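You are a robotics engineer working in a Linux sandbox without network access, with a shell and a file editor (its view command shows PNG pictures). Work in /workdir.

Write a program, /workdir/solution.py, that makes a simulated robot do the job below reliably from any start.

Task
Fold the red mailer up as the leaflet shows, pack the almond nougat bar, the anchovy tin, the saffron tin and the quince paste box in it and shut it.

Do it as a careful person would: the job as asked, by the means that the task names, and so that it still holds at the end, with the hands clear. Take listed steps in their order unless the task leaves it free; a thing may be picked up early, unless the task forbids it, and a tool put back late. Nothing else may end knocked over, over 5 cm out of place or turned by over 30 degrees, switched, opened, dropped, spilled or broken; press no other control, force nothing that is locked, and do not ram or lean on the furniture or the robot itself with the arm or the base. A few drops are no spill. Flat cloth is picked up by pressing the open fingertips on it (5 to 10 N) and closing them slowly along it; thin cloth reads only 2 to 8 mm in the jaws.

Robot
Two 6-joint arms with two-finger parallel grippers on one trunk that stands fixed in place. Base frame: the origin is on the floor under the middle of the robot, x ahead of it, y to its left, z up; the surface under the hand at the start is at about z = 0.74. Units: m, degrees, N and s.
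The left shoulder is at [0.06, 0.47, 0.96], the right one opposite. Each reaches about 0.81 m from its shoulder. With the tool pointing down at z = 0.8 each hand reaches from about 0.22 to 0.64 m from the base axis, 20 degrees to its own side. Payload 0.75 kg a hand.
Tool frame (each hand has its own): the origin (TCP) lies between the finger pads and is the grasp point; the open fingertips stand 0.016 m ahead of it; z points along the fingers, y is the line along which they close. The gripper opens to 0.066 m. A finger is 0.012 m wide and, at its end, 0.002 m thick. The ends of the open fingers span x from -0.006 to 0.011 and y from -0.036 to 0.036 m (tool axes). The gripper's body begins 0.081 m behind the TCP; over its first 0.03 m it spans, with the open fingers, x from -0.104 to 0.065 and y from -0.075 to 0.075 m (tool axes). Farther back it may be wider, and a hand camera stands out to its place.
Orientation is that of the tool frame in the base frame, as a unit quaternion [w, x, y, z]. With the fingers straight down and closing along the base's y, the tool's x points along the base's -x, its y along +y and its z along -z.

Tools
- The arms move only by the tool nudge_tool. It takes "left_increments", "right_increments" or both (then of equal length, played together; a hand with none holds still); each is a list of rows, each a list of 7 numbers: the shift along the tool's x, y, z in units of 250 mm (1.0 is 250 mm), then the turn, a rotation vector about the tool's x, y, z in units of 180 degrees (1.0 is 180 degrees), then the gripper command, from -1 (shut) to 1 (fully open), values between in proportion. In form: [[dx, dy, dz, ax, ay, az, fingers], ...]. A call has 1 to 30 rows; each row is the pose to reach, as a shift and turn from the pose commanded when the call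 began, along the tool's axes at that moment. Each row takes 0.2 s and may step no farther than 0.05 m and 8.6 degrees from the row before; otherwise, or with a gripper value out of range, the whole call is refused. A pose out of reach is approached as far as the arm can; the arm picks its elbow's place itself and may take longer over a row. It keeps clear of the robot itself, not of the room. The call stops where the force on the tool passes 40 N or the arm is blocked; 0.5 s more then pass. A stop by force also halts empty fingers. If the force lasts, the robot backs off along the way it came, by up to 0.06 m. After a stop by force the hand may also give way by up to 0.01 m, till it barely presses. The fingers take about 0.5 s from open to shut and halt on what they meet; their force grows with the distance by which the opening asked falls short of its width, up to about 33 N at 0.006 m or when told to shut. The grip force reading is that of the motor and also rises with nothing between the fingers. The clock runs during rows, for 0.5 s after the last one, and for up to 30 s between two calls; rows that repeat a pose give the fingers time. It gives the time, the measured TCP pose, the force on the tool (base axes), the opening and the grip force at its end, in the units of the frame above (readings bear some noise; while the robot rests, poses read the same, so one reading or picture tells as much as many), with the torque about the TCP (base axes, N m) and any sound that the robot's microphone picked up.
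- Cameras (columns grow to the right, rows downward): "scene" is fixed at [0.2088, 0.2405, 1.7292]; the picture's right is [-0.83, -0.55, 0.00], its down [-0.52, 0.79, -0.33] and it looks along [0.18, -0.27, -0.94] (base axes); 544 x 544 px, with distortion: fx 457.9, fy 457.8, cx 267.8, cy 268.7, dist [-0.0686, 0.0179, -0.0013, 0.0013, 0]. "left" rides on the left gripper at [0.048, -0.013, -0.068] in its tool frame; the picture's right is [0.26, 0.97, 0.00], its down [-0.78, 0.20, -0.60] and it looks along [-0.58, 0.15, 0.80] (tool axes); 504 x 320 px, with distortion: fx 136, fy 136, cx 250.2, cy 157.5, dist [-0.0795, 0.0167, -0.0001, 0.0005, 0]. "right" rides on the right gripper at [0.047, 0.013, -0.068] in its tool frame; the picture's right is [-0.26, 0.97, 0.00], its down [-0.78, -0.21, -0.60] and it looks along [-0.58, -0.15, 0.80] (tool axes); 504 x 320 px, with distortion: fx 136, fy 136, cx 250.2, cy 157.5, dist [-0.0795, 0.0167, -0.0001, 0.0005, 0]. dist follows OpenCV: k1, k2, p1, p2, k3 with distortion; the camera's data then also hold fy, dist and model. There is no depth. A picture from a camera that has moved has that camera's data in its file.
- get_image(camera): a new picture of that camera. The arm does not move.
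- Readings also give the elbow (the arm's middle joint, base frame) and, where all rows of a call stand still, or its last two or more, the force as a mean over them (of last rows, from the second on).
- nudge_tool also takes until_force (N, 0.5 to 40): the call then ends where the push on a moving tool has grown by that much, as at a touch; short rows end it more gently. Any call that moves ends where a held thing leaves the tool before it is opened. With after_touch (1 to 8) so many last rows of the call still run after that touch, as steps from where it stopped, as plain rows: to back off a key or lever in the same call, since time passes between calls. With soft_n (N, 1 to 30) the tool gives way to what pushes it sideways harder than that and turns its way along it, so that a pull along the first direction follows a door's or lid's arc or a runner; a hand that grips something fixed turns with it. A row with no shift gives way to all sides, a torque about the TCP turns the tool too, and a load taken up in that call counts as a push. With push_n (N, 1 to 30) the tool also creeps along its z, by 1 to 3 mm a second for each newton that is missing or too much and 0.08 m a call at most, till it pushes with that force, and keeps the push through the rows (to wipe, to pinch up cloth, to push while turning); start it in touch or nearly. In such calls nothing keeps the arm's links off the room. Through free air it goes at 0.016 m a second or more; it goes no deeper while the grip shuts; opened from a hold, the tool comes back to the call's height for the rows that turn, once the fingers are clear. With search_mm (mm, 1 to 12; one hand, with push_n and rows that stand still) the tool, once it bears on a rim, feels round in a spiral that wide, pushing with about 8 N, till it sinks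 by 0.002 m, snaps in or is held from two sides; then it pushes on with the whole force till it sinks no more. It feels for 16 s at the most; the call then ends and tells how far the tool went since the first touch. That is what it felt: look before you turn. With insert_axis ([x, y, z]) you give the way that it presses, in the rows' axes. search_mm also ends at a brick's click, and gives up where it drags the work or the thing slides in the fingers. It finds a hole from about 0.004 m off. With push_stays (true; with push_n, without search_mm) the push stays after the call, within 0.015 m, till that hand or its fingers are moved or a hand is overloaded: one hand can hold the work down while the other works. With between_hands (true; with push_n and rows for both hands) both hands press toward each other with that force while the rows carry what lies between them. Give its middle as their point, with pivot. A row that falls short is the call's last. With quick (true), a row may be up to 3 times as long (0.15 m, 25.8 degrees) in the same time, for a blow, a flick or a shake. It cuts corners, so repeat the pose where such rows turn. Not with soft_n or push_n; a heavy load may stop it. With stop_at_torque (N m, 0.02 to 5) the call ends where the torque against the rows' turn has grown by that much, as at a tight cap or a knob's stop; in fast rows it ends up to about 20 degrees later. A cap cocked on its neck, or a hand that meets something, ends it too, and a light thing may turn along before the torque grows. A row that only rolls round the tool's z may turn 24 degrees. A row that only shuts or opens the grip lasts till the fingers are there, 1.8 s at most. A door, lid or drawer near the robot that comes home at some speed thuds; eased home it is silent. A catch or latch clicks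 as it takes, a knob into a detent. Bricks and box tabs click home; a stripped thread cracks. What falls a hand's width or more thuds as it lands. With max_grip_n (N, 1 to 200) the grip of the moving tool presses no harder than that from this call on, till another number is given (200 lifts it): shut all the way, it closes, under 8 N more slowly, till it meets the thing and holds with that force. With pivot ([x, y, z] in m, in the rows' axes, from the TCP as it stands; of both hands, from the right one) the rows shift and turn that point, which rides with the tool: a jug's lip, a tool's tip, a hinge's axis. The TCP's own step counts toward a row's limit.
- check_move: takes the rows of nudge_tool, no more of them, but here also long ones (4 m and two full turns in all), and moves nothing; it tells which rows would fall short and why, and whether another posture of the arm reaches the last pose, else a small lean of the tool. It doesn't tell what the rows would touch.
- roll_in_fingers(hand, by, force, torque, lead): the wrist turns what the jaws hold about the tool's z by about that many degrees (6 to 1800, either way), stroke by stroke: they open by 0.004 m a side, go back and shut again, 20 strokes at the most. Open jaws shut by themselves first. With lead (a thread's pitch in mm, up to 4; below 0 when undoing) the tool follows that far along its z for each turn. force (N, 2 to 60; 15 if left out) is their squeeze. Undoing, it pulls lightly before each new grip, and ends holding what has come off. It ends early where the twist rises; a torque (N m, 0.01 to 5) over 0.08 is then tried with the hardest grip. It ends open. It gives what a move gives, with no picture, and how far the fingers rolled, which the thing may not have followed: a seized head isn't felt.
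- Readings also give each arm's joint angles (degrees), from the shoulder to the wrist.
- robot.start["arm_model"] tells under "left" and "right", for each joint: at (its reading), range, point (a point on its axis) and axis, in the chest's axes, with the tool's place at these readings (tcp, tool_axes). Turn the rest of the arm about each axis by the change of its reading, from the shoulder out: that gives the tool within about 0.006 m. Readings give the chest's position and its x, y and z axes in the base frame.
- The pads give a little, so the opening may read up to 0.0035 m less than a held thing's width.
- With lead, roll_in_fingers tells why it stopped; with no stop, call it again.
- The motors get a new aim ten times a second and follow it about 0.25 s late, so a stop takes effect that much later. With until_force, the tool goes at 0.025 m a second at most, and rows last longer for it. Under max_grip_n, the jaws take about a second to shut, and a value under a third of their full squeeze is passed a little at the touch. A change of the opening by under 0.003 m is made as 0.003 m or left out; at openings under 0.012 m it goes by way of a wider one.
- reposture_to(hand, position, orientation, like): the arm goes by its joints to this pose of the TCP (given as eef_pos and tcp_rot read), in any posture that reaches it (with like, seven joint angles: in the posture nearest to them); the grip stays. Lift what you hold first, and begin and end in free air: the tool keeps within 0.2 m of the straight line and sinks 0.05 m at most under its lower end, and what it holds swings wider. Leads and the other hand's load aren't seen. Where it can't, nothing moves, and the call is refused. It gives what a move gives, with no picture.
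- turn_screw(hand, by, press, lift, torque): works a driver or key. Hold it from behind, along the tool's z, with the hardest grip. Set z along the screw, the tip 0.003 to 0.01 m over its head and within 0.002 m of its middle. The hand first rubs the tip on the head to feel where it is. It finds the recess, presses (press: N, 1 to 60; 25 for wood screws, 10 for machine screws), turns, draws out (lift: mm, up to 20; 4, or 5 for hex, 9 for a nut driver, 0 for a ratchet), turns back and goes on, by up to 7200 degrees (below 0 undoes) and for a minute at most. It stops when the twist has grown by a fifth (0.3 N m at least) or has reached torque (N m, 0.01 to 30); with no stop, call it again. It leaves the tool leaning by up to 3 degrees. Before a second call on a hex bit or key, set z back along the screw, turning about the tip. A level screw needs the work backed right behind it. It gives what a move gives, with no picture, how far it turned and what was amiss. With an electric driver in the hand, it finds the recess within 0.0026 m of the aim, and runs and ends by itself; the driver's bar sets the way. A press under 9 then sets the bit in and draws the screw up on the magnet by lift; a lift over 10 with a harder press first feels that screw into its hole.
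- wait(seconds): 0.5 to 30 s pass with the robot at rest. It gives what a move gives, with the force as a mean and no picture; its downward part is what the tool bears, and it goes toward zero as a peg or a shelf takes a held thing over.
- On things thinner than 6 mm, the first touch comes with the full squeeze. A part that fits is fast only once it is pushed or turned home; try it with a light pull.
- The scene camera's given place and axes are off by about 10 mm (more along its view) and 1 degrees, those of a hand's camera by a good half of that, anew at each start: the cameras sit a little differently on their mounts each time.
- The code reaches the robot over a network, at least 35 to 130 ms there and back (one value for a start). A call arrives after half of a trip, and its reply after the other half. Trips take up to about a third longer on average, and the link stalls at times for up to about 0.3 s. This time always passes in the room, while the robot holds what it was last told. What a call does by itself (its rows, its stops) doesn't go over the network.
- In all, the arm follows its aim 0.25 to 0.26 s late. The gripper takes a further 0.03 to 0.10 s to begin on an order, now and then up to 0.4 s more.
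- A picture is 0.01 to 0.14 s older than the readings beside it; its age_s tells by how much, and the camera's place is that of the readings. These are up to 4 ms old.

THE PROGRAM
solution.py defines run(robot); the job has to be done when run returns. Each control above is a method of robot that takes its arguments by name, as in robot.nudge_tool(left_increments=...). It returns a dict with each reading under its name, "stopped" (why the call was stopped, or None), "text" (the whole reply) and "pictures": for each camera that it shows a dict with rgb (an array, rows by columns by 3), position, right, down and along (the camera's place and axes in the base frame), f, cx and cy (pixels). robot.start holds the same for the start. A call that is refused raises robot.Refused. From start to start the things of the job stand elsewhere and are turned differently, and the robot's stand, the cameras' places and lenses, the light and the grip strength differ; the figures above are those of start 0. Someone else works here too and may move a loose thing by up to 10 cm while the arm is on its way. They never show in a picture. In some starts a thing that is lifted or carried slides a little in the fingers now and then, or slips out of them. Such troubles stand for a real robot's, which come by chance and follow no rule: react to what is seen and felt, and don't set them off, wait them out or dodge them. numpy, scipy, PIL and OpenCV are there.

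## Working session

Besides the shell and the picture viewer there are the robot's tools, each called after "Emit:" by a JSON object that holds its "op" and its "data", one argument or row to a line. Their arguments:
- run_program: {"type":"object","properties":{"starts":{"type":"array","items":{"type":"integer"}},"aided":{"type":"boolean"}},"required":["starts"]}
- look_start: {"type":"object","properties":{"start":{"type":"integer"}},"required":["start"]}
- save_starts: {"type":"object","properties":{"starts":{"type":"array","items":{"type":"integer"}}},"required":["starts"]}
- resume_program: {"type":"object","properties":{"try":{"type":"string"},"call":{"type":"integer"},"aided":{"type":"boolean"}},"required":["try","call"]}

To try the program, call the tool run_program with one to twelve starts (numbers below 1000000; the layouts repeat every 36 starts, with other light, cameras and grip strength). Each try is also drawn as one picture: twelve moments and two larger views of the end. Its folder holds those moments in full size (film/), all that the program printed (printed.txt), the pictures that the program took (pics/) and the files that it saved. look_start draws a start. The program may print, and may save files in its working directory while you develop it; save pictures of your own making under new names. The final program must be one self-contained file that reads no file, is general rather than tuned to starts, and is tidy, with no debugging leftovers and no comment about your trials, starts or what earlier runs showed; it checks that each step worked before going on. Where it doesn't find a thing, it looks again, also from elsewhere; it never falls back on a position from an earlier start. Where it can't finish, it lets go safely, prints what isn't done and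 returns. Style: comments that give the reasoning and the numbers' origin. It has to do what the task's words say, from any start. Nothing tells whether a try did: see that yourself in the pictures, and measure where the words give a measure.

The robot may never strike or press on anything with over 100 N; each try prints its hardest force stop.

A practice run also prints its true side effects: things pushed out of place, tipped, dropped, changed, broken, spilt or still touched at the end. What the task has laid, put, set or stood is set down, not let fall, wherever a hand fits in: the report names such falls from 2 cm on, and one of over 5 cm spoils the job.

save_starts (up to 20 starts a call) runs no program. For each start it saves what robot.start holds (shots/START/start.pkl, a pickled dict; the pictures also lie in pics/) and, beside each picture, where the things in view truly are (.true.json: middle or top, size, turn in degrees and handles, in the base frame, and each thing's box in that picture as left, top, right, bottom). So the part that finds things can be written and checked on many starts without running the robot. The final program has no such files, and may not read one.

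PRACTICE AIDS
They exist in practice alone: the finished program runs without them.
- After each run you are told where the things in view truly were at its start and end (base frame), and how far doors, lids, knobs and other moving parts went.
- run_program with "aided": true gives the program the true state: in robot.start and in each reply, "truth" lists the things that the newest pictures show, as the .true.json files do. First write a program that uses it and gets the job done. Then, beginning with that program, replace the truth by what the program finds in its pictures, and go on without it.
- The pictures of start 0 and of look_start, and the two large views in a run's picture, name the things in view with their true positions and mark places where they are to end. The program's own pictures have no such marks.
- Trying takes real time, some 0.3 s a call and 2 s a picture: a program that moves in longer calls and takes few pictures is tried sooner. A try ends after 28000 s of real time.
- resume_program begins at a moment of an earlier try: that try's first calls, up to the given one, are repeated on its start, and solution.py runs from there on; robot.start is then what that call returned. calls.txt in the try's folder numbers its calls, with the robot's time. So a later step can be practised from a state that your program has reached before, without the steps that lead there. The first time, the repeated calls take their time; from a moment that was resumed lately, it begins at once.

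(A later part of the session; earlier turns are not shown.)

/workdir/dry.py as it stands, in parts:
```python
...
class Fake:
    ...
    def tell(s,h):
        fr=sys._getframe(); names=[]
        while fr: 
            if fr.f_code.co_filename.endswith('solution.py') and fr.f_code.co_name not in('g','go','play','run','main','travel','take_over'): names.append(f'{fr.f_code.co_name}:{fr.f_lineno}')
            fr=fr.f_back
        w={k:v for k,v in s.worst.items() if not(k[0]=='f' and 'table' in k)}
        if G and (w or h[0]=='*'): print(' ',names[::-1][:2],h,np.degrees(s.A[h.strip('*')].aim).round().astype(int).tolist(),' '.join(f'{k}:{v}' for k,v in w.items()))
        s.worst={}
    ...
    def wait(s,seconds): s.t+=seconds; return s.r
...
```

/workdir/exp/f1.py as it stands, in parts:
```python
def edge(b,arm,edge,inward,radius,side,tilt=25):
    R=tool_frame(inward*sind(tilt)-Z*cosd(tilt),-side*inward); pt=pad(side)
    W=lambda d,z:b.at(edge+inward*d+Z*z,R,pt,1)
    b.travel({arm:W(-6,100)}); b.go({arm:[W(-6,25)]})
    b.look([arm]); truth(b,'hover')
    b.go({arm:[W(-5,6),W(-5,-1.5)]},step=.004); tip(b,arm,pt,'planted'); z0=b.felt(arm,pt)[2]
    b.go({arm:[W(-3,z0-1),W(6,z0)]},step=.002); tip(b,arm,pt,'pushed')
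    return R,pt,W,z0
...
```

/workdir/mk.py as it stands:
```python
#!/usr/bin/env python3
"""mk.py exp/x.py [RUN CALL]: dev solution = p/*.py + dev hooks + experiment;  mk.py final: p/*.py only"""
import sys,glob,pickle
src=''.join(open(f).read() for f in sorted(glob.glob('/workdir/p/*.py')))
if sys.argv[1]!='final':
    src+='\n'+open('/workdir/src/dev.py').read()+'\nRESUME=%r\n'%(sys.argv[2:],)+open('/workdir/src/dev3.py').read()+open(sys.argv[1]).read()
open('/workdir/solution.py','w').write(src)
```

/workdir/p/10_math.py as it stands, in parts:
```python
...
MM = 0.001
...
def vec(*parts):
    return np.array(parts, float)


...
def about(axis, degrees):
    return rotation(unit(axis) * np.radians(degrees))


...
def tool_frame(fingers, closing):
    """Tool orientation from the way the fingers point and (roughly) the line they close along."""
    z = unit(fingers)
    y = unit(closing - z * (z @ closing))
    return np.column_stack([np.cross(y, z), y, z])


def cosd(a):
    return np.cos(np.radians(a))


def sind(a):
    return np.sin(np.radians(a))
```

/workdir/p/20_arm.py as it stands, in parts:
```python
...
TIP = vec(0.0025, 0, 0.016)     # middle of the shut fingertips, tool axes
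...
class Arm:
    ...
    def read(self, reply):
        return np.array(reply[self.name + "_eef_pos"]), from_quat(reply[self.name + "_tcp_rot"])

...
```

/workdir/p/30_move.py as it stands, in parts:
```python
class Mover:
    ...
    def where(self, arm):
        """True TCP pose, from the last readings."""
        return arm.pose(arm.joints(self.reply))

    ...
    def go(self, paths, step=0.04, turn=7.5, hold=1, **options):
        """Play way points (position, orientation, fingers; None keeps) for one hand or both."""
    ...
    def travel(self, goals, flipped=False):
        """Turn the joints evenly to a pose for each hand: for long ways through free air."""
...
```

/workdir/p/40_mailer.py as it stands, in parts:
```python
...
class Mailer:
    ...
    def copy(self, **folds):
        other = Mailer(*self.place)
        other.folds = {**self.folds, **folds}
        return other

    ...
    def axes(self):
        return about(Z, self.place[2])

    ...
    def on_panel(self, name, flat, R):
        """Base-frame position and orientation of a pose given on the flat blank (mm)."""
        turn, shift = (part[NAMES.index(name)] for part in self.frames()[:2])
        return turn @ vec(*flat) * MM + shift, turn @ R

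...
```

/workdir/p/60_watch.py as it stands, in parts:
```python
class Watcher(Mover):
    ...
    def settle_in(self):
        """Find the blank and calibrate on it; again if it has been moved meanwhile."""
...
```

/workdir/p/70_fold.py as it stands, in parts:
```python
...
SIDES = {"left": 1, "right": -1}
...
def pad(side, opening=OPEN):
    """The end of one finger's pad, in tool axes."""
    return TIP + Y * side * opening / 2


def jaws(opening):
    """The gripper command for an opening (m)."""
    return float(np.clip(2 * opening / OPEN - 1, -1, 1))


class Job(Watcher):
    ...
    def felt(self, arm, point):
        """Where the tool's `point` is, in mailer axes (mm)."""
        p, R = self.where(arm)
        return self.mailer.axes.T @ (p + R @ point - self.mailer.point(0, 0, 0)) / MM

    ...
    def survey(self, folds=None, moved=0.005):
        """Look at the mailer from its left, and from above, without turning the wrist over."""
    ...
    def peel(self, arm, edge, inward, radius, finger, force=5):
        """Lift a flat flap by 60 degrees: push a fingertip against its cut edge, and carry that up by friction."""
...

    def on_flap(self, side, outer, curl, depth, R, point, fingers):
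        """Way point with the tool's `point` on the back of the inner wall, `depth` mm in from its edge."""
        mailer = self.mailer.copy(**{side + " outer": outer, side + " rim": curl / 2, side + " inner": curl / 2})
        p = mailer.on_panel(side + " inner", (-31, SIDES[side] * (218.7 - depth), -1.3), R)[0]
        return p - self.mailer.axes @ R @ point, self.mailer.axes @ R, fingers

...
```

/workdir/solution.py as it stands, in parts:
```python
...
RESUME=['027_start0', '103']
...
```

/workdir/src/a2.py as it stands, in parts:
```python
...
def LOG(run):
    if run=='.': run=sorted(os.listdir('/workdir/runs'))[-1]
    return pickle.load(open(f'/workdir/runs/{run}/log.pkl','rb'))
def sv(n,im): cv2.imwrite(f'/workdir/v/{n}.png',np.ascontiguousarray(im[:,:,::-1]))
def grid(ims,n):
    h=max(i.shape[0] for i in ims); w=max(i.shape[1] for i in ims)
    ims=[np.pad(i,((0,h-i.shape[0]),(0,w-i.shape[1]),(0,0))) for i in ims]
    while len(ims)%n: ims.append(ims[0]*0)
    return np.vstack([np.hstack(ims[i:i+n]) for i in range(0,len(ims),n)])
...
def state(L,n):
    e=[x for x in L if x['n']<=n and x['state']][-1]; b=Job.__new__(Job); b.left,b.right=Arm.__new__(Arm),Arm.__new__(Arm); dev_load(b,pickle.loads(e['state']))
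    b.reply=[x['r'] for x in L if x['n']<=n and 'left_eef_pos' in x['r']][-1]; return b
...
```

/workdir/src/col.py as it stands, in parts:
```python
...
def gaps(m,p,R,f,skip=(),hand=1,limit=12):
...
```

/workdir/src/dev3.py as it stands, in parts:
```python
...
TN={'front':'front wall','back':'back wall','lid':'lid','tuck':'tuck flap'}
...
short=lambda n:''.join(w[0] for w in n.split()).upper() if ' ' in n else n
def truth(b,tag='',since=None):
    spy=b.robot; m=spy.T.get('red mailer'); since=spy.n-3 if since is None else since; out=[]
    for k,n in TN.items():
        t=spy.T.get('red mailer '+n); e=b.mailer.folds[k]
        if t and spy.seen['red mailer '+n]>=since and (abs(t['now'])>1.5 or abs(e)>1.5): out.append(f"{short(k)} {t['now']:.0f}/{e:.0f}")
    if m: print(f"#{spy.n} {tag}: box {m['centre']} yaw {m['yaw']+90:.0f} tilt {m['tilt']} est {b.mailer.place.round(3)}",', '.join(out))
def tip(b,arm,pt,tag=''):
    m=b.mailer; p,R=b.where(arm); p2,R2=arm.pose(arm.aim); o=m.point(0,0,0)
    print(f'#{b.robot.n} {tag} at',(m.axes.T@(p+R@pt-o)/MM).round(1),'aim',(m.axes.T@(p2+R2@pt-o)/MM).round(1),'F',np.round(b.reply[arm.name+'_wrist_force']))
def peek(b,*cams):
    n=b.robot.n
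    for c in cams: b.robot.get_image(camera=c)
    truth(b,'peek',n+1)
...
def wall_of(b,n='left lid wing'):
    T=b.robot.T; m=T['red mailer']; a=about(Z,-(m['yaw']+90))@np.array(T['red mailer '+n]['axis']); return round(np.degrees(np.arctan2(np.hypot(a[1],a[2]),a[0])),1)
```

```bash
cd /workdir && python3 - <<'E'
exec(open('src/a2.py').read())
L=LOG('032_start0')
for e in L:
    if e['kind']=='get_image' and e['n']>140:
        T=e['T']; tr={t['name'] for t in e['r'].get('truth') or []}
        print(e['n'],[(short(k),T['red mailer '+TN[k]]['now'],T['red mailer '+TN[k]]['axis']) for k in('lid','tuck','left front ear','left back ear','left wing','right wing','right back ear') if 'red mailer '+TN[k] in tr])
b=state(L,157); m=b.mailer.copy(back=86.6); p,R=b.where(b.left); print(gaps(m,p,R,-1,limit=25))
print(b.felt(b.left,TIP), m.axes.T@R)
E
ls runs/032_start0/film
```

```text
148 [('LFE', 106.5, [0.06, 0.0, -1.0]), ('RBE', -12.1, [-0.15, 0.01, -0.99])]
151 [('LFE', 92.2, [0.06, 0.0, -1.0]), ('RW', 0.1, [-0.17, 0.01, -0.99]), ('RBE', -12.1, [-0.15, 0.01, -0.99])]
152 [('LFE', 92.2, [0.06, 0.0, -1.0]), ('RW', 0.1, [-0.17, 0.01, -0.99]), ('RBE', -12.1, [-0.15, 0.01, -0.99])]
156 [('LFE', 95.5, [0.07, 0.0, -1.0]), ('LBE', 95.0, [0.13, 0.0, 0.99]), ('RBE', -12.1, [-0.13, 0.0, -0.99])]
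158 [('LFE', 90.0, [0.07, 0.0, -1.0]), ('LBE', 90.0, [0.11, 0.0, 0.99]), ('RBE', -12.1, [-0.11, 0.0, -0.99])]
161 [('LFE', 89.5, [0.07, 0.0, -1.0]), ('RW', 0.1, [-0.13, 0.0, -0.99]), ('RBE', -12.1, [-0.11, 0.0, -0.99])]
162 [('LFE', 89.5, [0.07, 0.0, -1.0]), ('RW', 0.1, [-0.13, 0.0, -0.99]), ('RBE', -12.1, [-0.11, 0.0, -0.99])]
f+/front:8 f+/LFE:-2 f+/LBE:23 f+/LO:18 f-/front:8 f-/LFE:-1 f-/LBE:23 f-/LO:19 rail/LI:14 d405/lid:-3 d405/tuck:4 d405/LW:-2
[-27.95  94.61  26.35] [[-0.99 -0.02  0.1 ]
 [-0.01  1.    0.01]
 [-0.1   0.   -0.99]]
00_260s.png
01_260s.png
02_274s.png
03_294s.png
04_297s.png
05_314s.png
06_314s.png
07_330s.png
08_352s.png
09_364s.png
10_382s.png
11_382s.png
```

View /workdir/runs/032_start0/film.png

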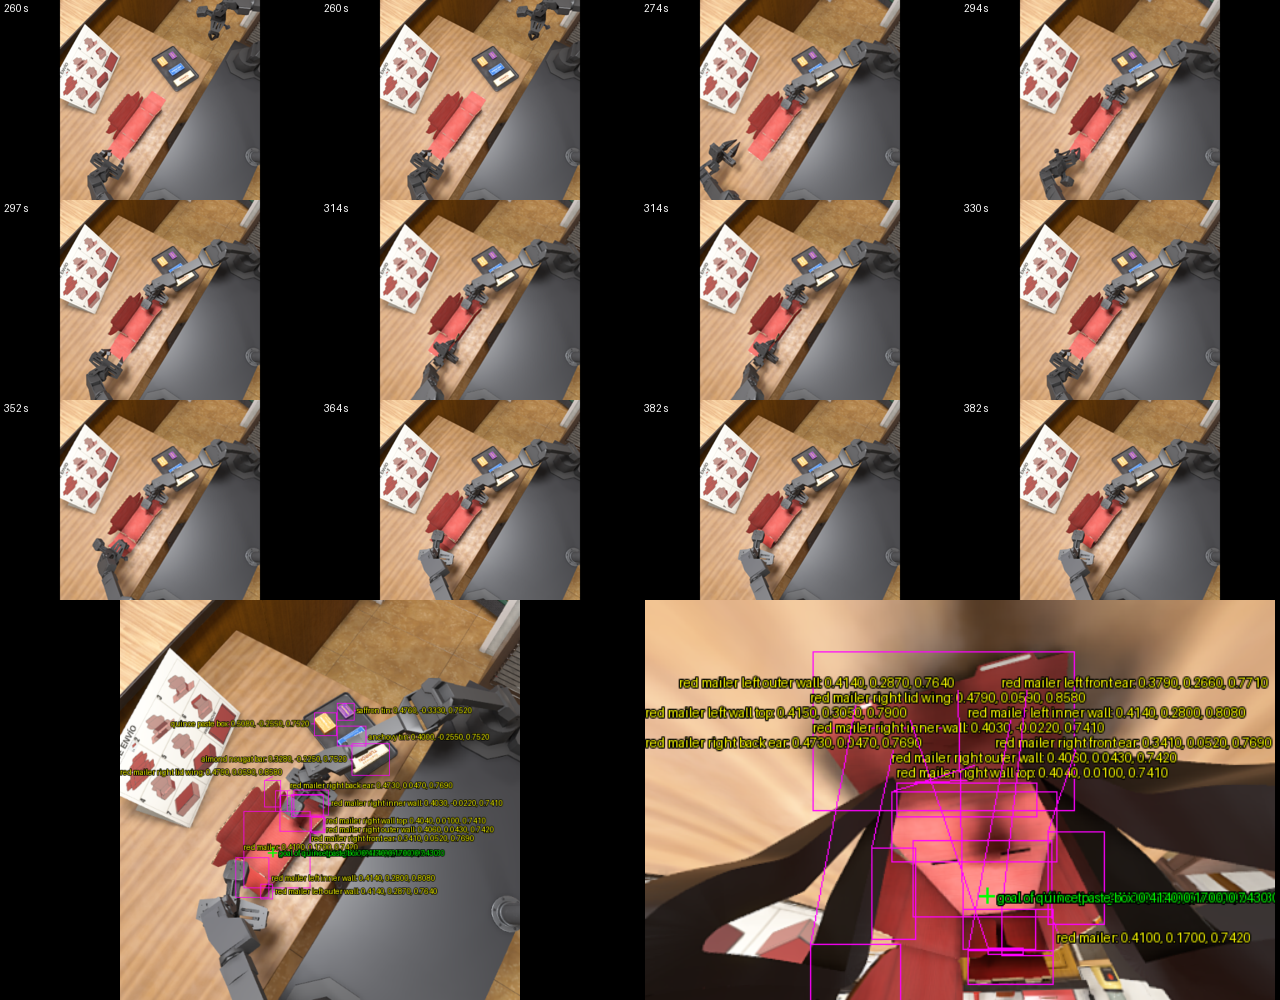

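```bash
cd /workdir && python3 - <<'E'
exec(open('src/a2.py').read())
L=LOG('032_start0')
for e in L:
    if e['kind']=='get_image':
        T=e['T']; tr={t['name'] for t in e['r'].get('truth') or []}
        print(e['n'],[(short(k),T['red mailer '+TN[k]]['axis'][0]) for k in('left front ear','left back ear','left wing','right wing','right back ear') if 'red mailer '+TN[k] in tr])
    elif e['kind']=='nudge_tool' and e['n']>128:
        b=state(L,e['n']); m=b.mailer.copy(back=86.6); p,R=b.where(b.left)
        print(e['n'],'L',[w for w in gaps(m,p,R,b.reply['left_grip_width']/.033-1,limit=15).split() if any(k in w for k in('lid','LW','tuck','back'))], 'R',[w for w in gaps(m,*b.where(b.right),1,hand=-1,limit=15).split() if any(k in w for k in('lid','RW','tuck','back','RBE'))])
E
```

```text
113 [('LBE', -0.07), ('LW', -0.06), ('RBE', 0.07)]
115 [('LBE', 0.02), ('LW', 0.03), ('RBE', -0.02)]
119 [('LFE', 0.06), ('LW', 0.07), ('RW', -0.07), ('RBE', -0.05)]
120 [('LFE', 0.06), ('LW', 0.07), ('RW', -0.07), ('RBE', -0.05)]
127 [('LFE', -0.12), ('LBE', 0.06), ('RBE', -0.06)]
129 [('LFE', 0.02), ('LBE', 0.06), ('RBE', -0.06)]
130 L [] R []
131 L [] R []
132 L [] R []
133 [('LFE', 0.06), ('LW', 0.07), ('RW', -0.07), ('RBE', -0.06)]
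134 [('LFE', 0.06), ('LW', 0.07), ('RW', -0.07), ('RBE', -0.06)]
136 L [] R []
137 L [] R []
138 [('LFE', 0.06), ('RW', -0.07), ('RBE', -0.06)]
139 L [] R []
140 L [] R []
141 L [] R []
142 L [] R []
143 L [] R []
144 L [] R []
145 L [] R []
146 L ['d405/tuck:11'] R []
147 L ['d405/lid:3', 'd405/tuck:-10', 'd405/LW:9'] R []
148 [('LFE', 0.06), ('RBE', -0.15)]
149 L [] R []
150 L [] R []
151 [('LFE', 0.06), ('RW', -0.17), ('RBE', -0.15)]
152 [('LFE', 0.06), ('RW', -0.17), ('RBE', -0.15)]
153 L [] R []
154 L [] R []
155 L ['d405/lid:-0', 'd405/tuck:5', 'd405/LW:-0'] R []
156 [('LFE', 0.07), ('LBE', 0.13), ('RBE', -0.13)]
157 L ['d405/lid:-3', 'd405/tuck:4', 'd405/LW:-2'] R []
158 [('LFE', 0.07), ('LBE', 0.11), ('RBE', -0.11)]
159 L [] R []
160 L [] R []
161 [('LFE', 0.07), ('RW', -0.13), ('RBE', -0.11)]
162 [('LFE', 0.07), ('RW', -0.13), ('RBE', -0.11)]
```

```bash
cd /workdir && python3 - <<'E'
s=open('p/70_fold.py').read()
a=s.index('    def on_flap')
s=s[:a]+'''    def on_flap(self, side, x, outer, curl, depth, R, point, fingers):
        """Way point with the tool's `point` on the back of the inner wall, `depth` mm in from its edge."""
        mailer = self.mailer.copy(**{side + " outer": outer, side + " rim": curl * 0.55, side + " inner": curl * 0.45})
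        p = mailer.on_panel(side + " inner", (x, SIDES[side] * (218.7 - depth), -1.3), R)[0]
        return p - self.mailer.axes @ R @ point, self.mailer.axes @ R, fingers

    def curl_flap(self, side):
        """Raise a flat side flap and curl it over, so that it stays standing."""
        arm, s = self.left, SIDES[side]
        R = self.peel(arm, vec(-31, s * 222.8, 0), -Y * s, 64, 1)
        # The hand leans away from the lid more and more as it nears it.
        at = lambda outer, curl, depth: self.on_flap(side, -31, outer, curl, depth, about(Y, -min(20, outer / 3)) @ R, pad(1), 1)
        self.go({arm: [at(0, 72, 10), at(8, 80, 15), at(25, 82, 15), at(45, 85, 15)]}, step=0.008, hold=0)
        self.go({arm: [at(60, 85, 15), at(75, 80, 15), at(86, 75, 15)]}, step=0.012)
        peek(self, 'left'); tip(self, arm, pad(1))
        p, R_out, _ = at(40, 35, 15)
        self.go({arm: [at(75, 65, 15), at(60, 50, 15), (p, R_out, 1), (p + Z * 0.06 + self.mailer.axes @ Y * s * 0.02, R_out, 1)]}, step=0.02)
        self.mailer.folds.update({side + " outer": 45, side + " rim": 21, side + " inner": 5})
        self.survey({side + " outer": 10, side + " rim": 6, side + " inner": 6})

    def roll_flap(self, side):
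        """Push the standing flap over the ears with one fingertip, then pinch its tabs home."""
        arm, s, folds = self.left, SIDES[side], self.mailer.folds
        R = tool_frame(X * sind(20) - Z * cosd(20), Y * s)
        at = lambda outer, curl, opening=66, depth=18: self.on_flap(side, -14, outer, curl, depth, R, pad(-1, opening * MM), jaws(opening * MM))
        outer, curl = folds[side + " outer"], folds[side + " rim"] + folds[side + " inner"]
        p, turned, _ = at(outer, curl)
        out = self.mailer.axes @ Y * s
        self.travel({arm: (p + out * 0.035 + Z * 0.06, turned, 1)})
        self.go({arm: [(p + out * 0.025, turned, 1)]}, hold=0)
        self.go({arm: [at(outer + 8, curl + 15), at(62, 75), at(75, 88), at(86, 102), at(90, 115), at(90, 130, 62)]}, step=0.012, hold=0)
        peek(self, 'left')
        self.go({arm: [at(90, 140, 48), at(90, 150, 35), at(90, 160, 25), at(90, 170, 16), at(90, 180, 0)]}, step=0.008, hold=3)
        peek(self, 'left'); print(self.reply['left_grip_width'], wall_of(self, 'left front ear'), wall_of(self, 'left back ear'))
        p, turned = self.where(arm)
        self.go({arm: [(p, turned, -0.5), (p, turned, 0), (p - turned[:, 2] * 0.07, turned, 0), (p + Z * 0.12 + out * 0.03, turned, 1)]}, step=0.02)
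        folds.update({side + " outer": 90, side + " rim": 90, side + " inner": 90})
        self.survey({side + " outer": 10, side + " rim": 10, side + " inner": 10})
'''
open('p/70_fold.py','w').write(s)
E
cat > exp/h2.py <<'E'
def main(b):
    L,Rr=b.left,b.right
    if not RESUME: b.settle_in(); b.mailer.place[:]=(.416,.17,-2); b.mailer.folds.update({'front':86,'back':86,'left back ear':92,'left front ear':92})
    w=lambda:print('walls',wall_of(b,'left front ear'),wall_of(b,'right back ear'))
    b.curl_flap('left'); truth(b); w()
    b.roll_flap('left'); truth(b); w()
E
python3 mk.py exp/h2.py && python3 dry.py -g 0 | grep -v "^None\|^walls" | cut -c1-200; python3 mk.py exp/h2.py 032_start0 134
```

```text
  ['roll_flap:987'] left [36, 20, 122, -30, 23, 61] f-/LI:-3 f+/LI:-3 f+/LO:5
  ['roll_flap:989'] left [37, 23, 122, -33, 21, 65] f+/LFE:-10 rail/LI:4
0.002 None None
  ['roll_flap:992'] left [33, 3, 119, -16, 39, 42] f+/LFE:-2 f+/LBE:3
real 2
start 0 sim time 48
```

Emit:
{"op": "resume_program", "data": {
  "try": "032_start0",
  "call": 134,
  "aided": true
}}

```text
start 0: the program ran to its end; ended at 380 s after 28 calls; force stops 0; side effects: parcel right inner is still touched; picture: runs/033_start0/film.png
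truly, at the start (base frame, m): red mailer middle [0.35, 0.148, 0.741], turned -80.0 degrees; almond nougat bar middle [0.328, -0.225, 0.752], turned 67.0 degrees; red mailer inside top [0.354, 0.149, 0.743], turned -80.0 degrees; anchovy tin middle [0.4, -0.255, 0.752], turned 67.0 degrees; saffron tin middle [0.476, -0.333, 0.752], turned 157.0 degrees; quince paste box middle [0.508, -0.255, 0.752], turned 157.0 degrees; red mailer right outer wall middle [0.372, 0.023, 0.741], turned to -0.0 degrees (shut 90.0, open 0.0); red mailer right front ear middle [0.286, 0.014, 0.741], turned to -0.0 degrees (shut 90.0, open 0.0); red mailer right wall top middle [0.378, -0.009, 0.741], turned to 0.0 degrees (shut 90.0, open 0.0); red mailer front wall middle [0.264, 0.133, 0.741], turned to 0.0 degrees (shut 90.0, open 0.0); red mailer right back ear middle [0.457, 0.044, 0.741], turned to 0.0 degrees (shut 90.0, open 0.0); red mailer right inner wall middle [0.384, -0.04, 0.741], turned to 0.0 degrees (shut 90.0, open 0.0); red mailer back wall middle [0.437, 0.164, 0.741], turned to -0.0 degrees (shut 90.0, open 0.0); black treats tray middle [0.418, -0.263, 0.746], turned 67.0 degrees; red mailer left outer wall middle [0.328, 0.274, 0.741], turned to -0.0 degrees (shut 90.0, open 0.0); red mailer right lid wing middle [0.542, 0.072, 0.741], turned to 0.0 degrees (shut 90.0, open 0.0)
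truly, at the end (base frame, m): red mailer middle [0.407, 0.171, 0.742], turned -91.0 degrees; almond nougat bar middle [0.328, -0.225, 0.752], turned 67.0 degrees; red mailer inside top [0.411, 0.171, 0.743], turned -91.0 degrees; anchovy tin middle [0.4, -0.255, 0.752], turned 67.0 degrees; saffron tin middle [0.476, -0.333, 0.752], turned 157.0 degrees; quince paste box middle [0.508, -0.255, 0.752], turned 157.0 degrees; red mailer right inner wall middle [0.403, -0.021, 0.741], turned to 0.3 degrees (shut 90.0, open 0.0); red mailer right wall top middle [0.404, 0.011, 0.741], turned to -0.3 degrees (shut 90.0, open 0.0); red mailer right outer wall middle [0.404, 0.043, 0.742], turned to -0.0 degrees (shut 90.0, open 0.0); red mailer right front ear middle [0.34, 0.052, 0.769], turned to -8.4 degrees (shut 90.0, open 0.0); red mailer right back ear middle [0.471, 0.049, 0.769], turned to -12.1 degrees (shut 90.0, open 0.0); red mailer left inner wall middle [0.41, 0.284, 0.813], turned to 31.7 degrees (shut 90.0, open 0.0); red mailer left wall top middle [0.41, 0.305, 0.79], turned to 53.4 degrees (shut 90.0, open 0.0); red mailer right lid wing middle [0.472, 0.061, 0.858], turned to 0.1 degrees (shut 90.0, open 0.0); red mailer left lid wing middle [0.476, 0.278, 0.858], turned to 0.0 degrees (shut 90.0, open 0.0); red mailer left front ear middle [0.375, 0.267, 0.771], turned to 88.8 degrees (shut 90.0, open 0.0)
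truly, parts that move: red mailer right outer wall turns from 90 (shut) to 0 (open) degrees: -0 at the start, -0 to -0 on the way, -0 at the end; red mailer right front ear turns from 90 (shut) to 0 (open) degrees: -0 at the start, -8.5 to -0 on the way, -8.4 at the end; red mailer right wall top turns from 90 (shut) to 0 (open) degrees: 0 at the start, -0.3 to 0 on the way, -0.3 at the end; red mailer front wall turns from 90 (shut) to 0 (open) degrees: 0 at the start, 0 to 96.8 on the way, 86.6 at the end; red mailer right back ear turns from 90 (shut) to 0 (open) degrees: 0 at the start, -12.1 to 0 on the way, -12.1 at the end; red mailer right inner wall turns from 90 (shut) to 0 (open) degrees: 0 at the start, 0 to 0.3 on the way, 0.3 at the end; red mailer back wall turns from 90 (shut) to 0 (open) degrees: -0 at the start, -0 to 94.9 on the way, 94 at the end; red mailer left outer wall turns from 90 (shut) to 0 (open) degrees: -0 at the start, -0 to 90.5 on the way, 90.4 at the end
#144 pushed table 1.0 at [-37.8 221.4   1.2] aim [-39.8 211.    1.5] F [-2.  7.  3.]
#148 peek: box [0.407, 0.171, 0.742] yaw -1 tilt 0 est [ 0.416  0.17  -2.009] front 87/87, LFE 92/91, LO 90/0, LR 57/0, LI 11/0, RFE -8/-10, RBE -12/-12
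#148  at [-29.1  62.7  79.3] aim [-31.   60.2  79. ] F [-6.  7.  3.]
#152 : box [0.407, 0.171, 0.742] yaw -1 tilt 0 est [ 0.413  0.17  -1.858] LFE 92/89, LR 28/24, LI 4/10, RFE -8/-8, RBE -12/-14
walls 86.6 93.4
#156 peek: box [0.407, 0.171, 0.742] yaw -1 tilt 0 est [ 0.413  0.17  -1.858] LFE 92/89, LO 90/43, LR 99/24, LI 30/10, RFE -8/-8, RBE -12/-14
#158 peek: box [0.408, 0.171, 0.741] yaw -1 tilt 0 est [ 0.413  0.17  -1.858] front 87/88, LFE 91/89, LO 90/43, LR 95/24, LI 65/10, RFE -8/-8, RBE -12/-14
0.0201 86.6 86.6
#162 : box [0.407, 0.171, 0.742] yaw -1 tilt 0 est [ 0.414  0.17  -1.901] LFE 89/92, LR 53/107, LI 32/93, RFE -8/-8, RBE -12/-14
walls 86.6 93.4
real 199
```

```bash
cd /workdir
python3 - <<'E'
s=open('p/70_fold.py').read()
s=s.replace("""        mailer = self.mailer.copy(**{side + " outer": outer, side + " rim": curl * 0.55, side + " inner": curl * 0.45})
""","""        rim = np.interp(curl, (0, 130, 160, 175, 180), (0, 97, 92, 68, 68))
        mailer = self.mailer.copy(**{side + " outer": outer, side + " rim": rim, side + " inner": curl - rim})
""")
a=s.index('    def roll_flap')
s=s[:a]+'''    def roll_flap(self, side):
        """Push the standing flap over the ears with one fingertip, then pinch its tabs home."""
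        arm, s, folds = self.left, SIDES[side], self.mailer.folds
        R = tool_frame(-Z, -Y * s)

        def at(outer, curl, opening=66, depth=5):
            turned = about(Z, -s * np.interp(outer, (60, 88), (20, 0))) @ R
            return self.on_flap(side, -16, outer, curl, depth, turned, pad(s, opening * MM), jaws(opening * MM))

        outer, curl = folds[side + " outer"], folds[side + " rim"] + folds[side + " inner"]
        p, turned, _ = at(outer, curl, depth=15)
        out = self.mailer.axes @ Y * s
        self.travel({arm: (p + out * 0.035 + Z * 0.06, turned, 1)})
        self.go({arm: [(p + out * 0.025, turned, 1)]}, hold=0)
        self.go({arm: [at(outer + 8, curl + 15, depth=15), at(62, 75, depth=12), at(75, 88, depth=8), at(86, 102), at(90, 115), at(90, 130, 64)]}, step=0.012, hold=0)
        peek(self, 'left'); tip(self, arm, pad(s, .064))
        self.go({arm: [at(90, 140, 52), at(90, 150, 40), at(90, 158, 31)]}, step=0.008, hold=1)
        peek(self, 'left'); tip(self, arm, pad(s, .031))
        self.go({arm: [at(90, 168, 20), at(90, 180, 0)]}, step=0.008, hold=3)
        peek(self, 'left'); print(self.reply['left_grip_width'], wall_of(self, 'left front ear'), wall_of(self, 'left back ear')); tip(self, arm, pad(s, self.reply['left_grip_width']))
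        self.reply = self.robot.wait(seconds=4)
        peek(self, 'left'); print(self.reply['left_grip_width'])
        p, turned = self.where(arm)
        self.go({arm: [(p, turned, -0.5), (p, turned, 0), (p - turned[:, 2] * 0.07, turned, 0), (p + Z * 0.12 + out * 0.03, turned, 1)]}, step=0.02)
        folds.update({side + " outer": 90, side + " rim": 90, side + " inner": 90})
        self.survey({side + " outer": 10, side + " rim": 10, side + " inner": 10})
'''
open('p/70_fold.py','w').write(s)
E
cat > exp/h2.py <<'E'
def main(b):
    L,Rr=b.left,b.right
    if not RESUME: b.settle_in(); b.mailer.place[:]=(.416,.17,-2); b.mailer.folds.update({'front':86,'back':86,'left back ear':92,'left front ear':92,'left outer':45,'left rim':25,'left inner':5})
    w=lambda:print('walls',wall_of(b,'left front ear'),wall_of(b,'right back ear'))
    b.roll_flap('left'); truth(b); w()
E
sed -i "s/if G and (w or h\[0\]=='\*')/if G/" dry.py
python3 mk.py exp/h2.py && python3 dry.py -g 0 | grep -v "^None\|^walls" | cut -c1-200; python3 mk.py exp/h2.py 033_start0 152
```

```text
  ['park:614'] left [12, -21, 122, 0, 78, 0] 
  ['park:614'] right [12, -21, 122, 0, 78, 0] 
  ['roll_flap:990'] left [13, 6, 111, 0, 62, 156] 
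  ['roll_flap:990'] left [13, 8, 110, 0, 61, 171] 
  ['roll_flap:991'] left [14, 15, 114, 0, 50, 172] 
FAIL [('main', 1090), ('roll_flap', 992), ('go', 233)] Failed("the left hand can't reach [0.416 0.361 0.846]")
real 0
start 0 sim time 10
```

```bash
cd /workdir && sed -i 's/R = tool_frame(-Z, -Y \* s)$/R = tool_frame(-Z, -Y)/; s/turned = about(Z, -s \* np.interp(outer, (60, 88), (20, 0))) @ R/turned = about(Z, -np.interp(outer, (60, 88), (-12, 0)) * -1) @ R/' p/70_fold.py && sed -i 's/about(Z, -np.interp(outer, (60, 88), (-12, 0)) \* -1)/about(Z, np.interp(outer, (60, 88), (12, 0)))/' p/70_fold.py && python3 mk.py exp/h2.py && python3 dry.py -g 0 | grep -v "^None\|^walls" | cut -c1-200; sed -i 's/np.interp(outer, (60, 88), (12, 0))/np.interp(outer, (60, 88), (-12, 0))/' p/70_fold.py && python3 mk.py exp/h2.py && python3 dry.py -g 0 | grep -v "^None\|^walls" | cut -c1-200; grep -n "turned = about" p/70_fold.py
```

```text
  ['park:614'] left [12, -21, 122, 0, 78, 0] 
  ['park:614'] right [12, -21, 122, 0, 78, 0] 
  ['roll_flap:990'] left [13, 4, 114, 0, 61, -150] 
  ['roll_flap:990'] left [13, 5, 114, 0, 60, -157] 
  ['roll_flap:991'] left [15, 12, 118, 0, 49, -155] 
  ['roll_flap:992'] left [32, 28, 108, 0, 44, -150] f+/LI:-4 f-/LI:-4 f-/LO:4
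  ['roll_flap:994'] left [32, 29, 108, 0, 42, -150] f-/LO:3 rail/LI:4
  ['roll_flap:996'] left [31, 29, 109, 0, 41, -151] f-/LO:5 rail/LI:2 f+/LFE:0 f+/LBE:3 f-/LFE:-4 f-/LBE:3
0.002 None None
0.002
  ['roll_flap:1001'] left [27, 11, 106, 0, 60, -155] f-/LFE:4
  ['roll_flap:1003', 'survey:775'] left [20, 2, 121, 0, 56, -43] 
real 1
start 0 sim time 28
  ['park:614'] left [12, -21, 122, 0, 78, 0] 
  ['park:614'] right [12, -21, 122, 0, 78, 0] 
FAIL [('main', 1090), ('roll_flap', 990), ('travel', 247)] Failed("the left hand can't reach [0.412 0.392 0.903]")
real 0
start 0 sim time 3
260:            turned = about(Z, np.interp(outer, (60, 88), (-12, 0))) @ R
```

```bash
cd /workdir && sed -i 's/np.interp(outer, (60, 88), (-12, 0))/np.interp(outer, (60, 88), (12, 0))/' p/70_fold.py && python3 mk.py exp/h2.py 033_start0 152
```

```text
(no output)
```

Emit:
{"op": "resume_program", "data": {
  "try": "033_start0",
  "call": 152,
  "aided": true
}}

```text
start 0: the program ran to its end; ended at 387 s after 14 calls; force stops 0; side effects: parcel right inner is still touched; picture: runs/034_start0/film.png
truly, at the start (base frame, m): red mailer middle [0.35, 0.148, 0.741], turned -80.0 degrees; almond nougat bar middle [0.328, -0.225, 0.752], turned 67.0 degrees; red mailer inside top [0.354, 0.149, 0.743], turned -80.0 degrees; anchovy tin middle [0.4, -0.255, 0.752], turned 67.0 degrees; saffron tin middle [0.476, -0.333, 0.752], turned 157.0 degrees; quince paste box middle [0.508, -0.255, 0.752], turned 157.0 degrees; red mailer right outer wall middle [0.372, 0.023, 0.741], turned to -0.0 degrees (shut 90.0, open 0.0); red mailer right front ear middle [0.286, 0.014, 0.741], turned to -0.0 degrees (shut 90.0, open 0.0); red mailer right wall top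 middle [0.378, -0.009, 0.741], turned to 0.0 degrees (shut 90.0, open 0.0); red mailer front wall middle [0.264, 0.133, 0.741], turned to 0.0 degrees (shut 90.0, open 0.0); red mailer right back ear middle [0.457, 0.044, 0.741], turned to 0.0 degrees (shut 90.0, open 0.0); red mailer right inner wall middle [0.384, -0.04, 0.741], turned to 0.0 degrees (shut 90.0, open 0.0); red mailer back wall middle [0.437, 0.164, 0.741], turned to -0.0 degrees (shut 90.0, open 0.0); black treats tray middle [0.418, -0.263, 0.746], turned 67.0 degrees; red mailer left outer wall middle [0.328, 0.274, 0.741], turned to -0.0 degrees (shut 90.0, open 0.0); red mailer right lid wing middle [0.542, 0.072, 0.741], turned to 0.0 degrees (shut 90.0, open 0.0)
truly, at the end (base frame, m): red mailer middle [0.408, 0.171, 0.742], turned -91.0 degrees; almond nougat bar middle [0.328, -0.225, 0.752], turned 67.0 degrees; red mailer inside top [0.412, 0.171, 0.743], turned -91.0 degrees; anchovy tin middle [0.4, -0.255, 0.752], turned 67.0 degrees; saffron tin middle [0.476, -0.333, 0.752], turned 157.0 degrees; quince paste box middle [0.508, -0.255, 0.752], turned 157.0 degrees; red mailer right inner wall middle [0.403, -0.021, 0.741], turned to 0.3 degrees (shut 90.0, open 0.0); red mailer right wall top middle [0.404, 0.011, 0.741], turned to -0.3 degrees (shut 90.0, open 0.0); red mailer right outer wall middle [0.405, 0.043, 0.742], turned to -0.0 degrees (shut 90.0, open 0.0); red mailer right front ear middle [0.34, 0.052, 0.769], turned to -8.4 degrees (shut 90.0, open 0.0); red mailer right back ear middle [0.471, 0.049, 0.769], turned to -12.1 degrees (shut 90.0, open 0.0); red mailer left wall top middle [0.411, 0.304, 0.79], turned to 52.2 degrees (shut 90.0, open 0.0); red mailer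 left inner wall middle [0.411, 0.276, 0.799], turned to 64.2 degrees (shut 90.0, open 0.0); red mailer right lid wing middle [0.472, 0.061, 0.858], turned to 0.1 degrees (shut 90.0, open 0.0); red mailer left lid wing middle [0.477, 0.277, 0.858], turned to 0.0 degrees (shut 90.0, open 0.0); red mailer left front ear middle [0.376, 0.267, 0.771], turned to 88.5 degrees (shut 90.0, open 0.0)
truly, parts that move: red mailer right outer wall turns from 90 (shut) to 0 (open) degrees: -0 at the start, -0 to -0 on the way, -0 at the end; red mailer right front ear turns from 90 (shut) to 0 (open) degrees: -0 at the start, -8.5 to -0 on the way, -8.4 at the end; red mailer right wall top turns from 90 (shut) to 0 (open) degrees: 0 at the start, -0.3 to 0 on the way, -0.3 at the end; red mailer front wall turns from 90 (shut) to 0 (open) degrees: 0 at the start, 0 to 86.7 on the way, 86.6 at the end; red mailer right back ear turns from 90 (shut) to 0 (open) degrees: 0 at the start, -12.1 to 0 on the way, -12.1 at the end; red mailer right inner wall turns from 90 (shut) to 0 (open) degrees: 0 at the start, 0 to 0.3 on the way, 0.3 at the end; red mailer back wall turns from 90 (shut) to 0 (open) degrees: -0 at the start, -0 to -0 on the way, -0 at the end; red mailer left outer wall turns from 90 (shut) to 0 (open) degrees: -0 at the start, -0 to 90.6 on the way, 51.4 at the end
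#156 peek: box [0.407, 0.171, 0.742] yaw -1 tilt 0 est [ 0.413  0.17  -1.858] LFE 93/89, LBE 93/92, LO 90/43, LR 99/24, LI 29/10, RFE -8/-8, RBE -12/-14
#156  at [-14.9  50.9  28.7] aim [-16.   52.   26.9] F [ 0. -2.  5.]
#158 peek: box [0.407, 0.171, 0.742] yaw -1 tilt 0 est [ 0.413  0.17  -1.858] LFE 92/89, LBE 92/92, LO 90/43, LR 98/24, LI 56/10, RFE -8/-8, RBE -12/-14
#158  at [-14.8  69.   13.9] aim [-16.   71.4  12.5] F [ 1. -1.  6.]
#160 peek: box [0.408, 0.171, 0.741] yaw -1 tilt 0 est [ 0.413  0.17  -1.858] LFE 90/89, LBE 90/92, LO 90/43, LR 69/24, LI 111/10, RFE -8/-8, RBE -12/-14
0.0081 86.6 86.6
#160  at [-13.7  91.   13.4] aim [-16.   86.7  11.1] F [3. 0. 8.]
#162 peek: box [0.408, 0.171, 0.741] yaw -1 tilt 0 est [ 0.413  0.17  -1.858] LFE 90/89, LBE 90/92, LO 90/43, LR 69/24, LI 111/10, RFE -8/-8, RBE -12/-14
0.0081
#166 : box [0.408, 0.171, 0.742] yaw -1 tilt 0 est [ 0.415  0.17  -2.21 ] LFE 88/89, LO 51/50, LR 52/86, LI 64/88, RFE -8/-8, RBE -12/-14
walls 86.6 93.4
real 127
```

```bash
cd /workdir && python3 - <<'E'
exec(open('src/a2.py').read())
L=LOG('034_start0'); ims=[]
for e in L:
    if e['n'] in(158,160): ims.append(cv2.resize(e['pics']['left']['rgb'][20:220,130:330],None,fx=3.2,fy=3.2,interpolation=cv2.INTER_CUBIC))
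sv('a',grid(ims,2))
E
cat > exp/h3.py <<'E'
def main(b):
    L,Rr=b.left,b.right
    def see(t): peek(b,'left'); tip(b,L,pad(1,b.reply['left_grip_width']),f"{t} w {b.reply['left_grip_width']} g {b.reply['left_gripper_force']}")
    p,R=b.where(L)
    b.go({L:[(p,R,jaws(.0085))]},hold=5); see('8.5')
    b.go({L:[(p-Z*.005,R,None)]},step=.002,hold=2); see('down')
    b.go({L:[(p,R,jaws(.0125))]},hold=5); see('12.5')
    b.go({L:[(p,R,jaws(.0092))]},hold=5); see('9.2')
    b.go({L:[(p-Z*.005,R,None)]},step=.002,hold=2); see('down')
    b.go({L:[(p,R,0)]},hold=2); see('let go')
E
python3 mk.py exp/h3.py 034_start0 161
```

```text
(no output)
```

View /workdir/v/a.png

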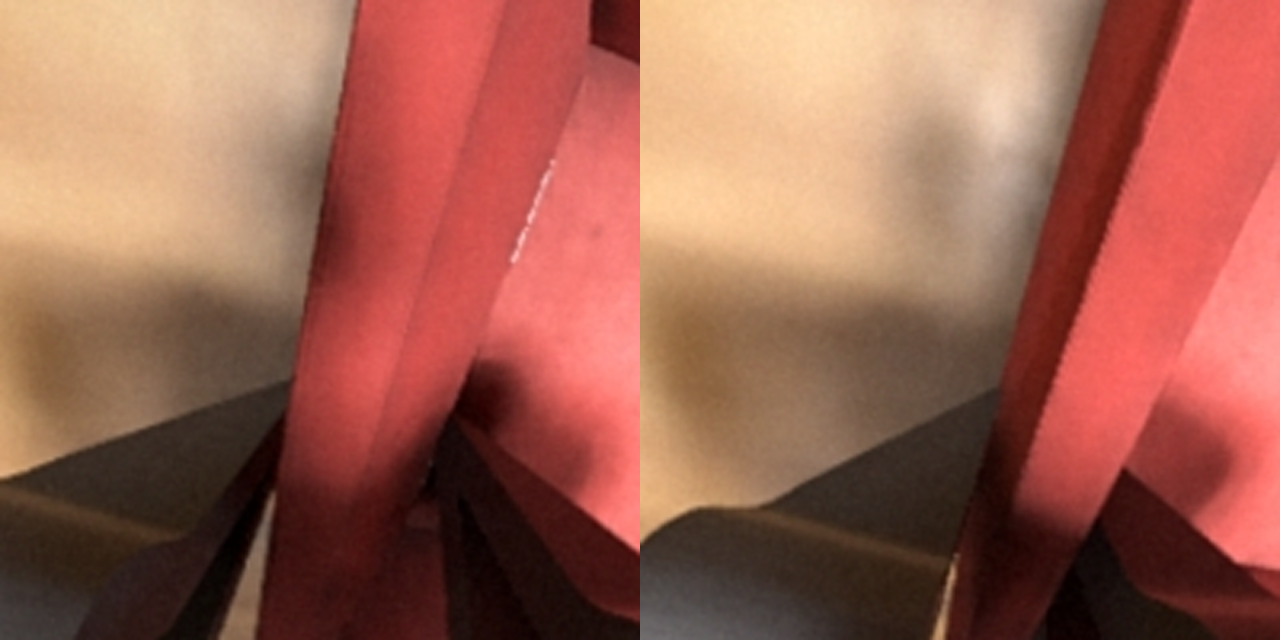

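Emit:
{"op": "resume_program", "data": {
  "try": "034_start0",
  "call": 161,
  "aided": true
}}

```text
start 0: the program ran to its end; ended at 390 s after 12 calls; force stops 0; side effects: parcel right inner is still touched; picture: runs/035_start0/film.png
truly, at the start (base frame, m): red mailer middle [0.35, 0.148, 0.741], turned -80.0 degrees; almond nougat bar middle [0.328, -0.225, 0.752], turned 67.0 degrees; red mailer inside top [0.354, 0.149, 0.743], turned -80.0 degrees; anchovy tin middle [0.4, -0.255, 0.752], turned 67.0 degrees; saffron tin middle [0.476, -0.333, 0.752], turned 157.0 degrees; quince paste box middle [0.508, -0.255, 0.752], turned 157.0 degrees; red mailer right outer wall middle [0.372, 0.023, 0.741], turned to -0.0 degrees (shut 90.0, open 0.0); red mailer right front ear middle [0.286, 0.014, 0.741], turned to -0.0 degrees (shut 90.0, open 0.0); red mailer right wall top middle [0.378, -0.009, 0.741], turned to 0.0 degrees (shut 90.0, open 0.0); red mailer front wall middle [0.264, 0.133, 0.741], turned to 0.0 degrees (shut 90.0, open 0.0); red mailer right back ear middle [0.457, 0.044, 0.741], turned to 0.0 degrees (shut 90.0, open 0.0); red mailer right inner wall middle [0.384, -0.04, 0.741], turned to 0.0 degrees (shut 90.0, open 0.0); red mailer back wall middle [0.437, 0.164, 0.741], turned to -0.0 degrees (shut 90.0, open 0.0); black treats tray middle [0.418, -0.263, 0.746], turned 67.0 degrees; red mailer left outer wall middle [0.328, 0.274, 0.741], turned to -0.0 degrees (shut 90.0, open 0.0); red mailer right lid wing middle [0.542, 0.072, 0.741], turned to 0.0 degrees (shut 90.0, open 0.0)
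truly, at the end (base frame, m): red mailer middle [0.408, 0.171, 0.742], turned -92.0 degrees; almond nougat bar middle [0.328, -0.225, 0.752], turned 67.0 degrees; red mailer inside top [0.412, 0.171, 0.743], turned -92.0 degrees; anchovy tin middle [0.4, -0.255, 0.752], turned 67.0 degrees; saffron tin middle [0.476, -0.333, 0.752], turned 157.0 degrees; quince paste box middle [0.508, -0.255, 0.752], turned 157.0 degrees; red mailer left front ear middle [0.376, 0.267, 0.77], turned to 89.5 degrees (shut 90.0, open 0.0); red mailer left outer wall middle [0.411, 0.27, 0.771], turned to 89.6 degrees (shut 90.0, open 0.0); red mailer left inner wall middle [0.41, 0.263, 0.772], turned to 98.9 degrees (shut 90.0, open 0.0); red mailer right inner wall middle [0.403, -0.02, 0.741], turned to 0.3 degrees (shut 90.0, open 0.0); red mailer right wall top middle [0.404, 0.011, 0.741], turned to -0.3 degrees (shut 90.0, open 0.0); red mailer left wall top middle [0.41, 0.266, 0.8], turned to 80.2 degrees (shut 90.0, open 0.0); red mailer left back ear middle [0.444, 0.265, 0.77], turned to 89.5 degrees (shut 90.0, open 0.0); red mailer right outer wall middle [0.405, 0.044, 0.742], turned to -0.0 degrees (shut 90.0, open 0.0); red mailer right front ear middle [0.341, 0.052, 0.769], turned to -8.4 degrees (shut 90.0, open 0.0); red mailer right back ear middle [0.47, 0.049, 0.769], turned to -12.1 degrees (shut 90.0, open 0.0)
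truly, parts that move: red mailer right outer wall turns from 90 (shut) to 0 (open) degrees: -0 at the start, -0 to 0.6 on the way, -0 at the end; red mailer right front ear turns from 90 (shut) to 0 (open) degrees: -0 at the start, -8.4 to -0 on the way, -8.4 at the end; red mailer right wall top turns from 90 (shut) to 0 (open) degrees: 0 at the start, -0.3 to 0 on the way, -0.3 at the end; red mailer front wall turns from 90 (shut) to 0 (open) degrees: 0 at the start, 0 to 0 on the way, 0 at the end; red mailer right back ear turns from 90 (shut) to 0 (open) degrees: 0 at the start, -12.1 to 0 on the way, -12.1 at the end; red mailer right inner wall turns from 90 (shut) to 0 (open) degrees: 0 at the start, 0 to 0.3 on the way, 0.3 at the end; red mailer back wall turns from 90 (shut) to 0 (open) degrees: -0 at the start, -0 to -0 on the way, -0 at the end; red mailer left outer wall turns from 90 (shut) to 0 (open) degrees: -0 at the start, -0 to 90.5 on the way, 89.6 at the end
#163 peek: box [0.408, 0.171, 0.742] yaw -1 tilt 0 est [ 0.413  0.17  -1.858] LFE 90/89, LBE 90/92, LO 90/43, LR 71/24, LI 109/10, RFE -8/-8, RBE -12/-14
#163 8.5 w 0.0084 g 19.4 at [-14.2  90.9  13.8] aim [-13.7  90.5  13.5] F [ 5. -4. -5.]
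#165 peek: box [0.408, 0.171, 0.742] yaw -1 tilt 0 est [ 0.413  0.17  -1.858] LFE 90/89, LBE 90/92, LO 90/43, LR 80/24, LI 100/10, RFE -8/-8, RBE -12/-14
#165 down w 0.0093 g 3.0 at [-14.2  90.9  10.2] aim [-13.7  90.1   8.5] F [-5.  2.  6.]
#167 peek: box [0.408, 0.171, 0.743] yaw -1 tilt 1 est [ 0.413  0.17  -1.858] LFE 90/89, LBE 90/92, LO 90/43, LR 80/24, LI 99/10, RFE -8/-8, RBE -12/-14
#167 12.5 w 0.0123 g 0.2 at [-15.6  89.4  12.6] aim [-13.7  88.6  13.5] F [ 3. -2. -7.]
NOTE 168 {'heard': 'click, click'}
#169 peek: box [0.408, 0.171, 0.743] yaw -1 tilt 1 est [ 0.413  0.17  -1.858] LFE 90/89, LBE 90/92, LO 90/43, LR 80/24, LI 100/10, RFE -8/-8, RBE -12/-14
#169 9.2 w 0.0093 g 1.8 at [-15.6  90.4  13. ] aim [-13.7  90.1  13.5] F [ 2. -2. -6.]
#171 peek: box [0.408, 0.171, 0.742] yaw -2 tilt 0 est [ 0.413  0.17  -1.858] LFE 90/89, LBE 90/92, LO 90/43, LR 80/24, LI 100/10, RFE -8/-8, RBE -12/-14
#171 down w 0.0093 g 1.7 at [-15.3  90.8   8.8] aim [-13.7  90.1   8.5] F [-2.  1.  6.]
#173 peek: box [0.408, 0.171, 0.742] yaw -2 tilt 0 est [ 0.413  0.17  -1.858] LFE 90/89, LBE 90/92, LO 90/43, LR 80/24, LI 99/10, RFE -8/-8, RBE -12/-14
#173 let go w 0.0333 g 0.2 at [-15.3  79.7  11.6] aim [-13.6  78.1  13.5] F [ 3. -2. -6.]
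real 52
```

```bash
cd /workdir
python3 - <<'E'
exec(open('src/a2.py').read())
L=LOG('035_start0')
for e in L:
    if e['kind']=='get_image':
        T=e['T']
        print(e['n'],[(short(k),T['red mailer '+TN[k]]['now']) for k in('left front ear','left back ear','left outer','left rim','left inner')],T['red mailer left front ear']['axis'],T['red mailer left back ear']['axis'])
    else: print(e['n'],e['r'].get('time'),e['r'].get('heard'))
E
```

```text
161 379.6 None
162 381.9 None
163 [('LFE', 89.6), ('LBE', 89.6), ('LO', 89.9), ('LR', 70.8), ('LI', 109.3)] [0.06, 0.0, -1.0] [0.06, 0.0, 1.0]
164 383.6 None
165 [('LFE', 89.5), ('LBE', 89.5), ('LO', 89.7), ('LR', 80.1), ('LI', 100.3)] [0.06, 0.0, -1.0] [0.06, 0.0, 1.0]
166 385.5 None
167 [('LFE', 89.5), ('LBE', 89.5), ('LO', 89.6), ('LR', 79.9), ('LI', 99.2)] [0.06, 0.01, -1.0] [0.06, -0.01, 1.0]
168 387.4 click, click
169 [('LFE', 89.5), ('LBE', 89.5), ('LO', 89.7), ('LR', 80.4), ('LI', 99.9)] [0.05, 0.01, -1.0] [0.05, -0.01, 1.0]
170 389.1 None
171 [('LFE', 89.5), ('LBE', 89.5), ('LO', 89.7), ('LR', 80.4), ('LI', 99.9)] [0.04, 0.0, -1.0] [0.04, 0.0, 1.0]
172 390.3 None
173 [('LFE', 89.5), ('LBE', 89.5), ('LO', 89.6), ('LR', 80.2), ('LI', 98.9)] [0.04, 0.0, -1.0] [0.04, 0.0, 1.0]
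```

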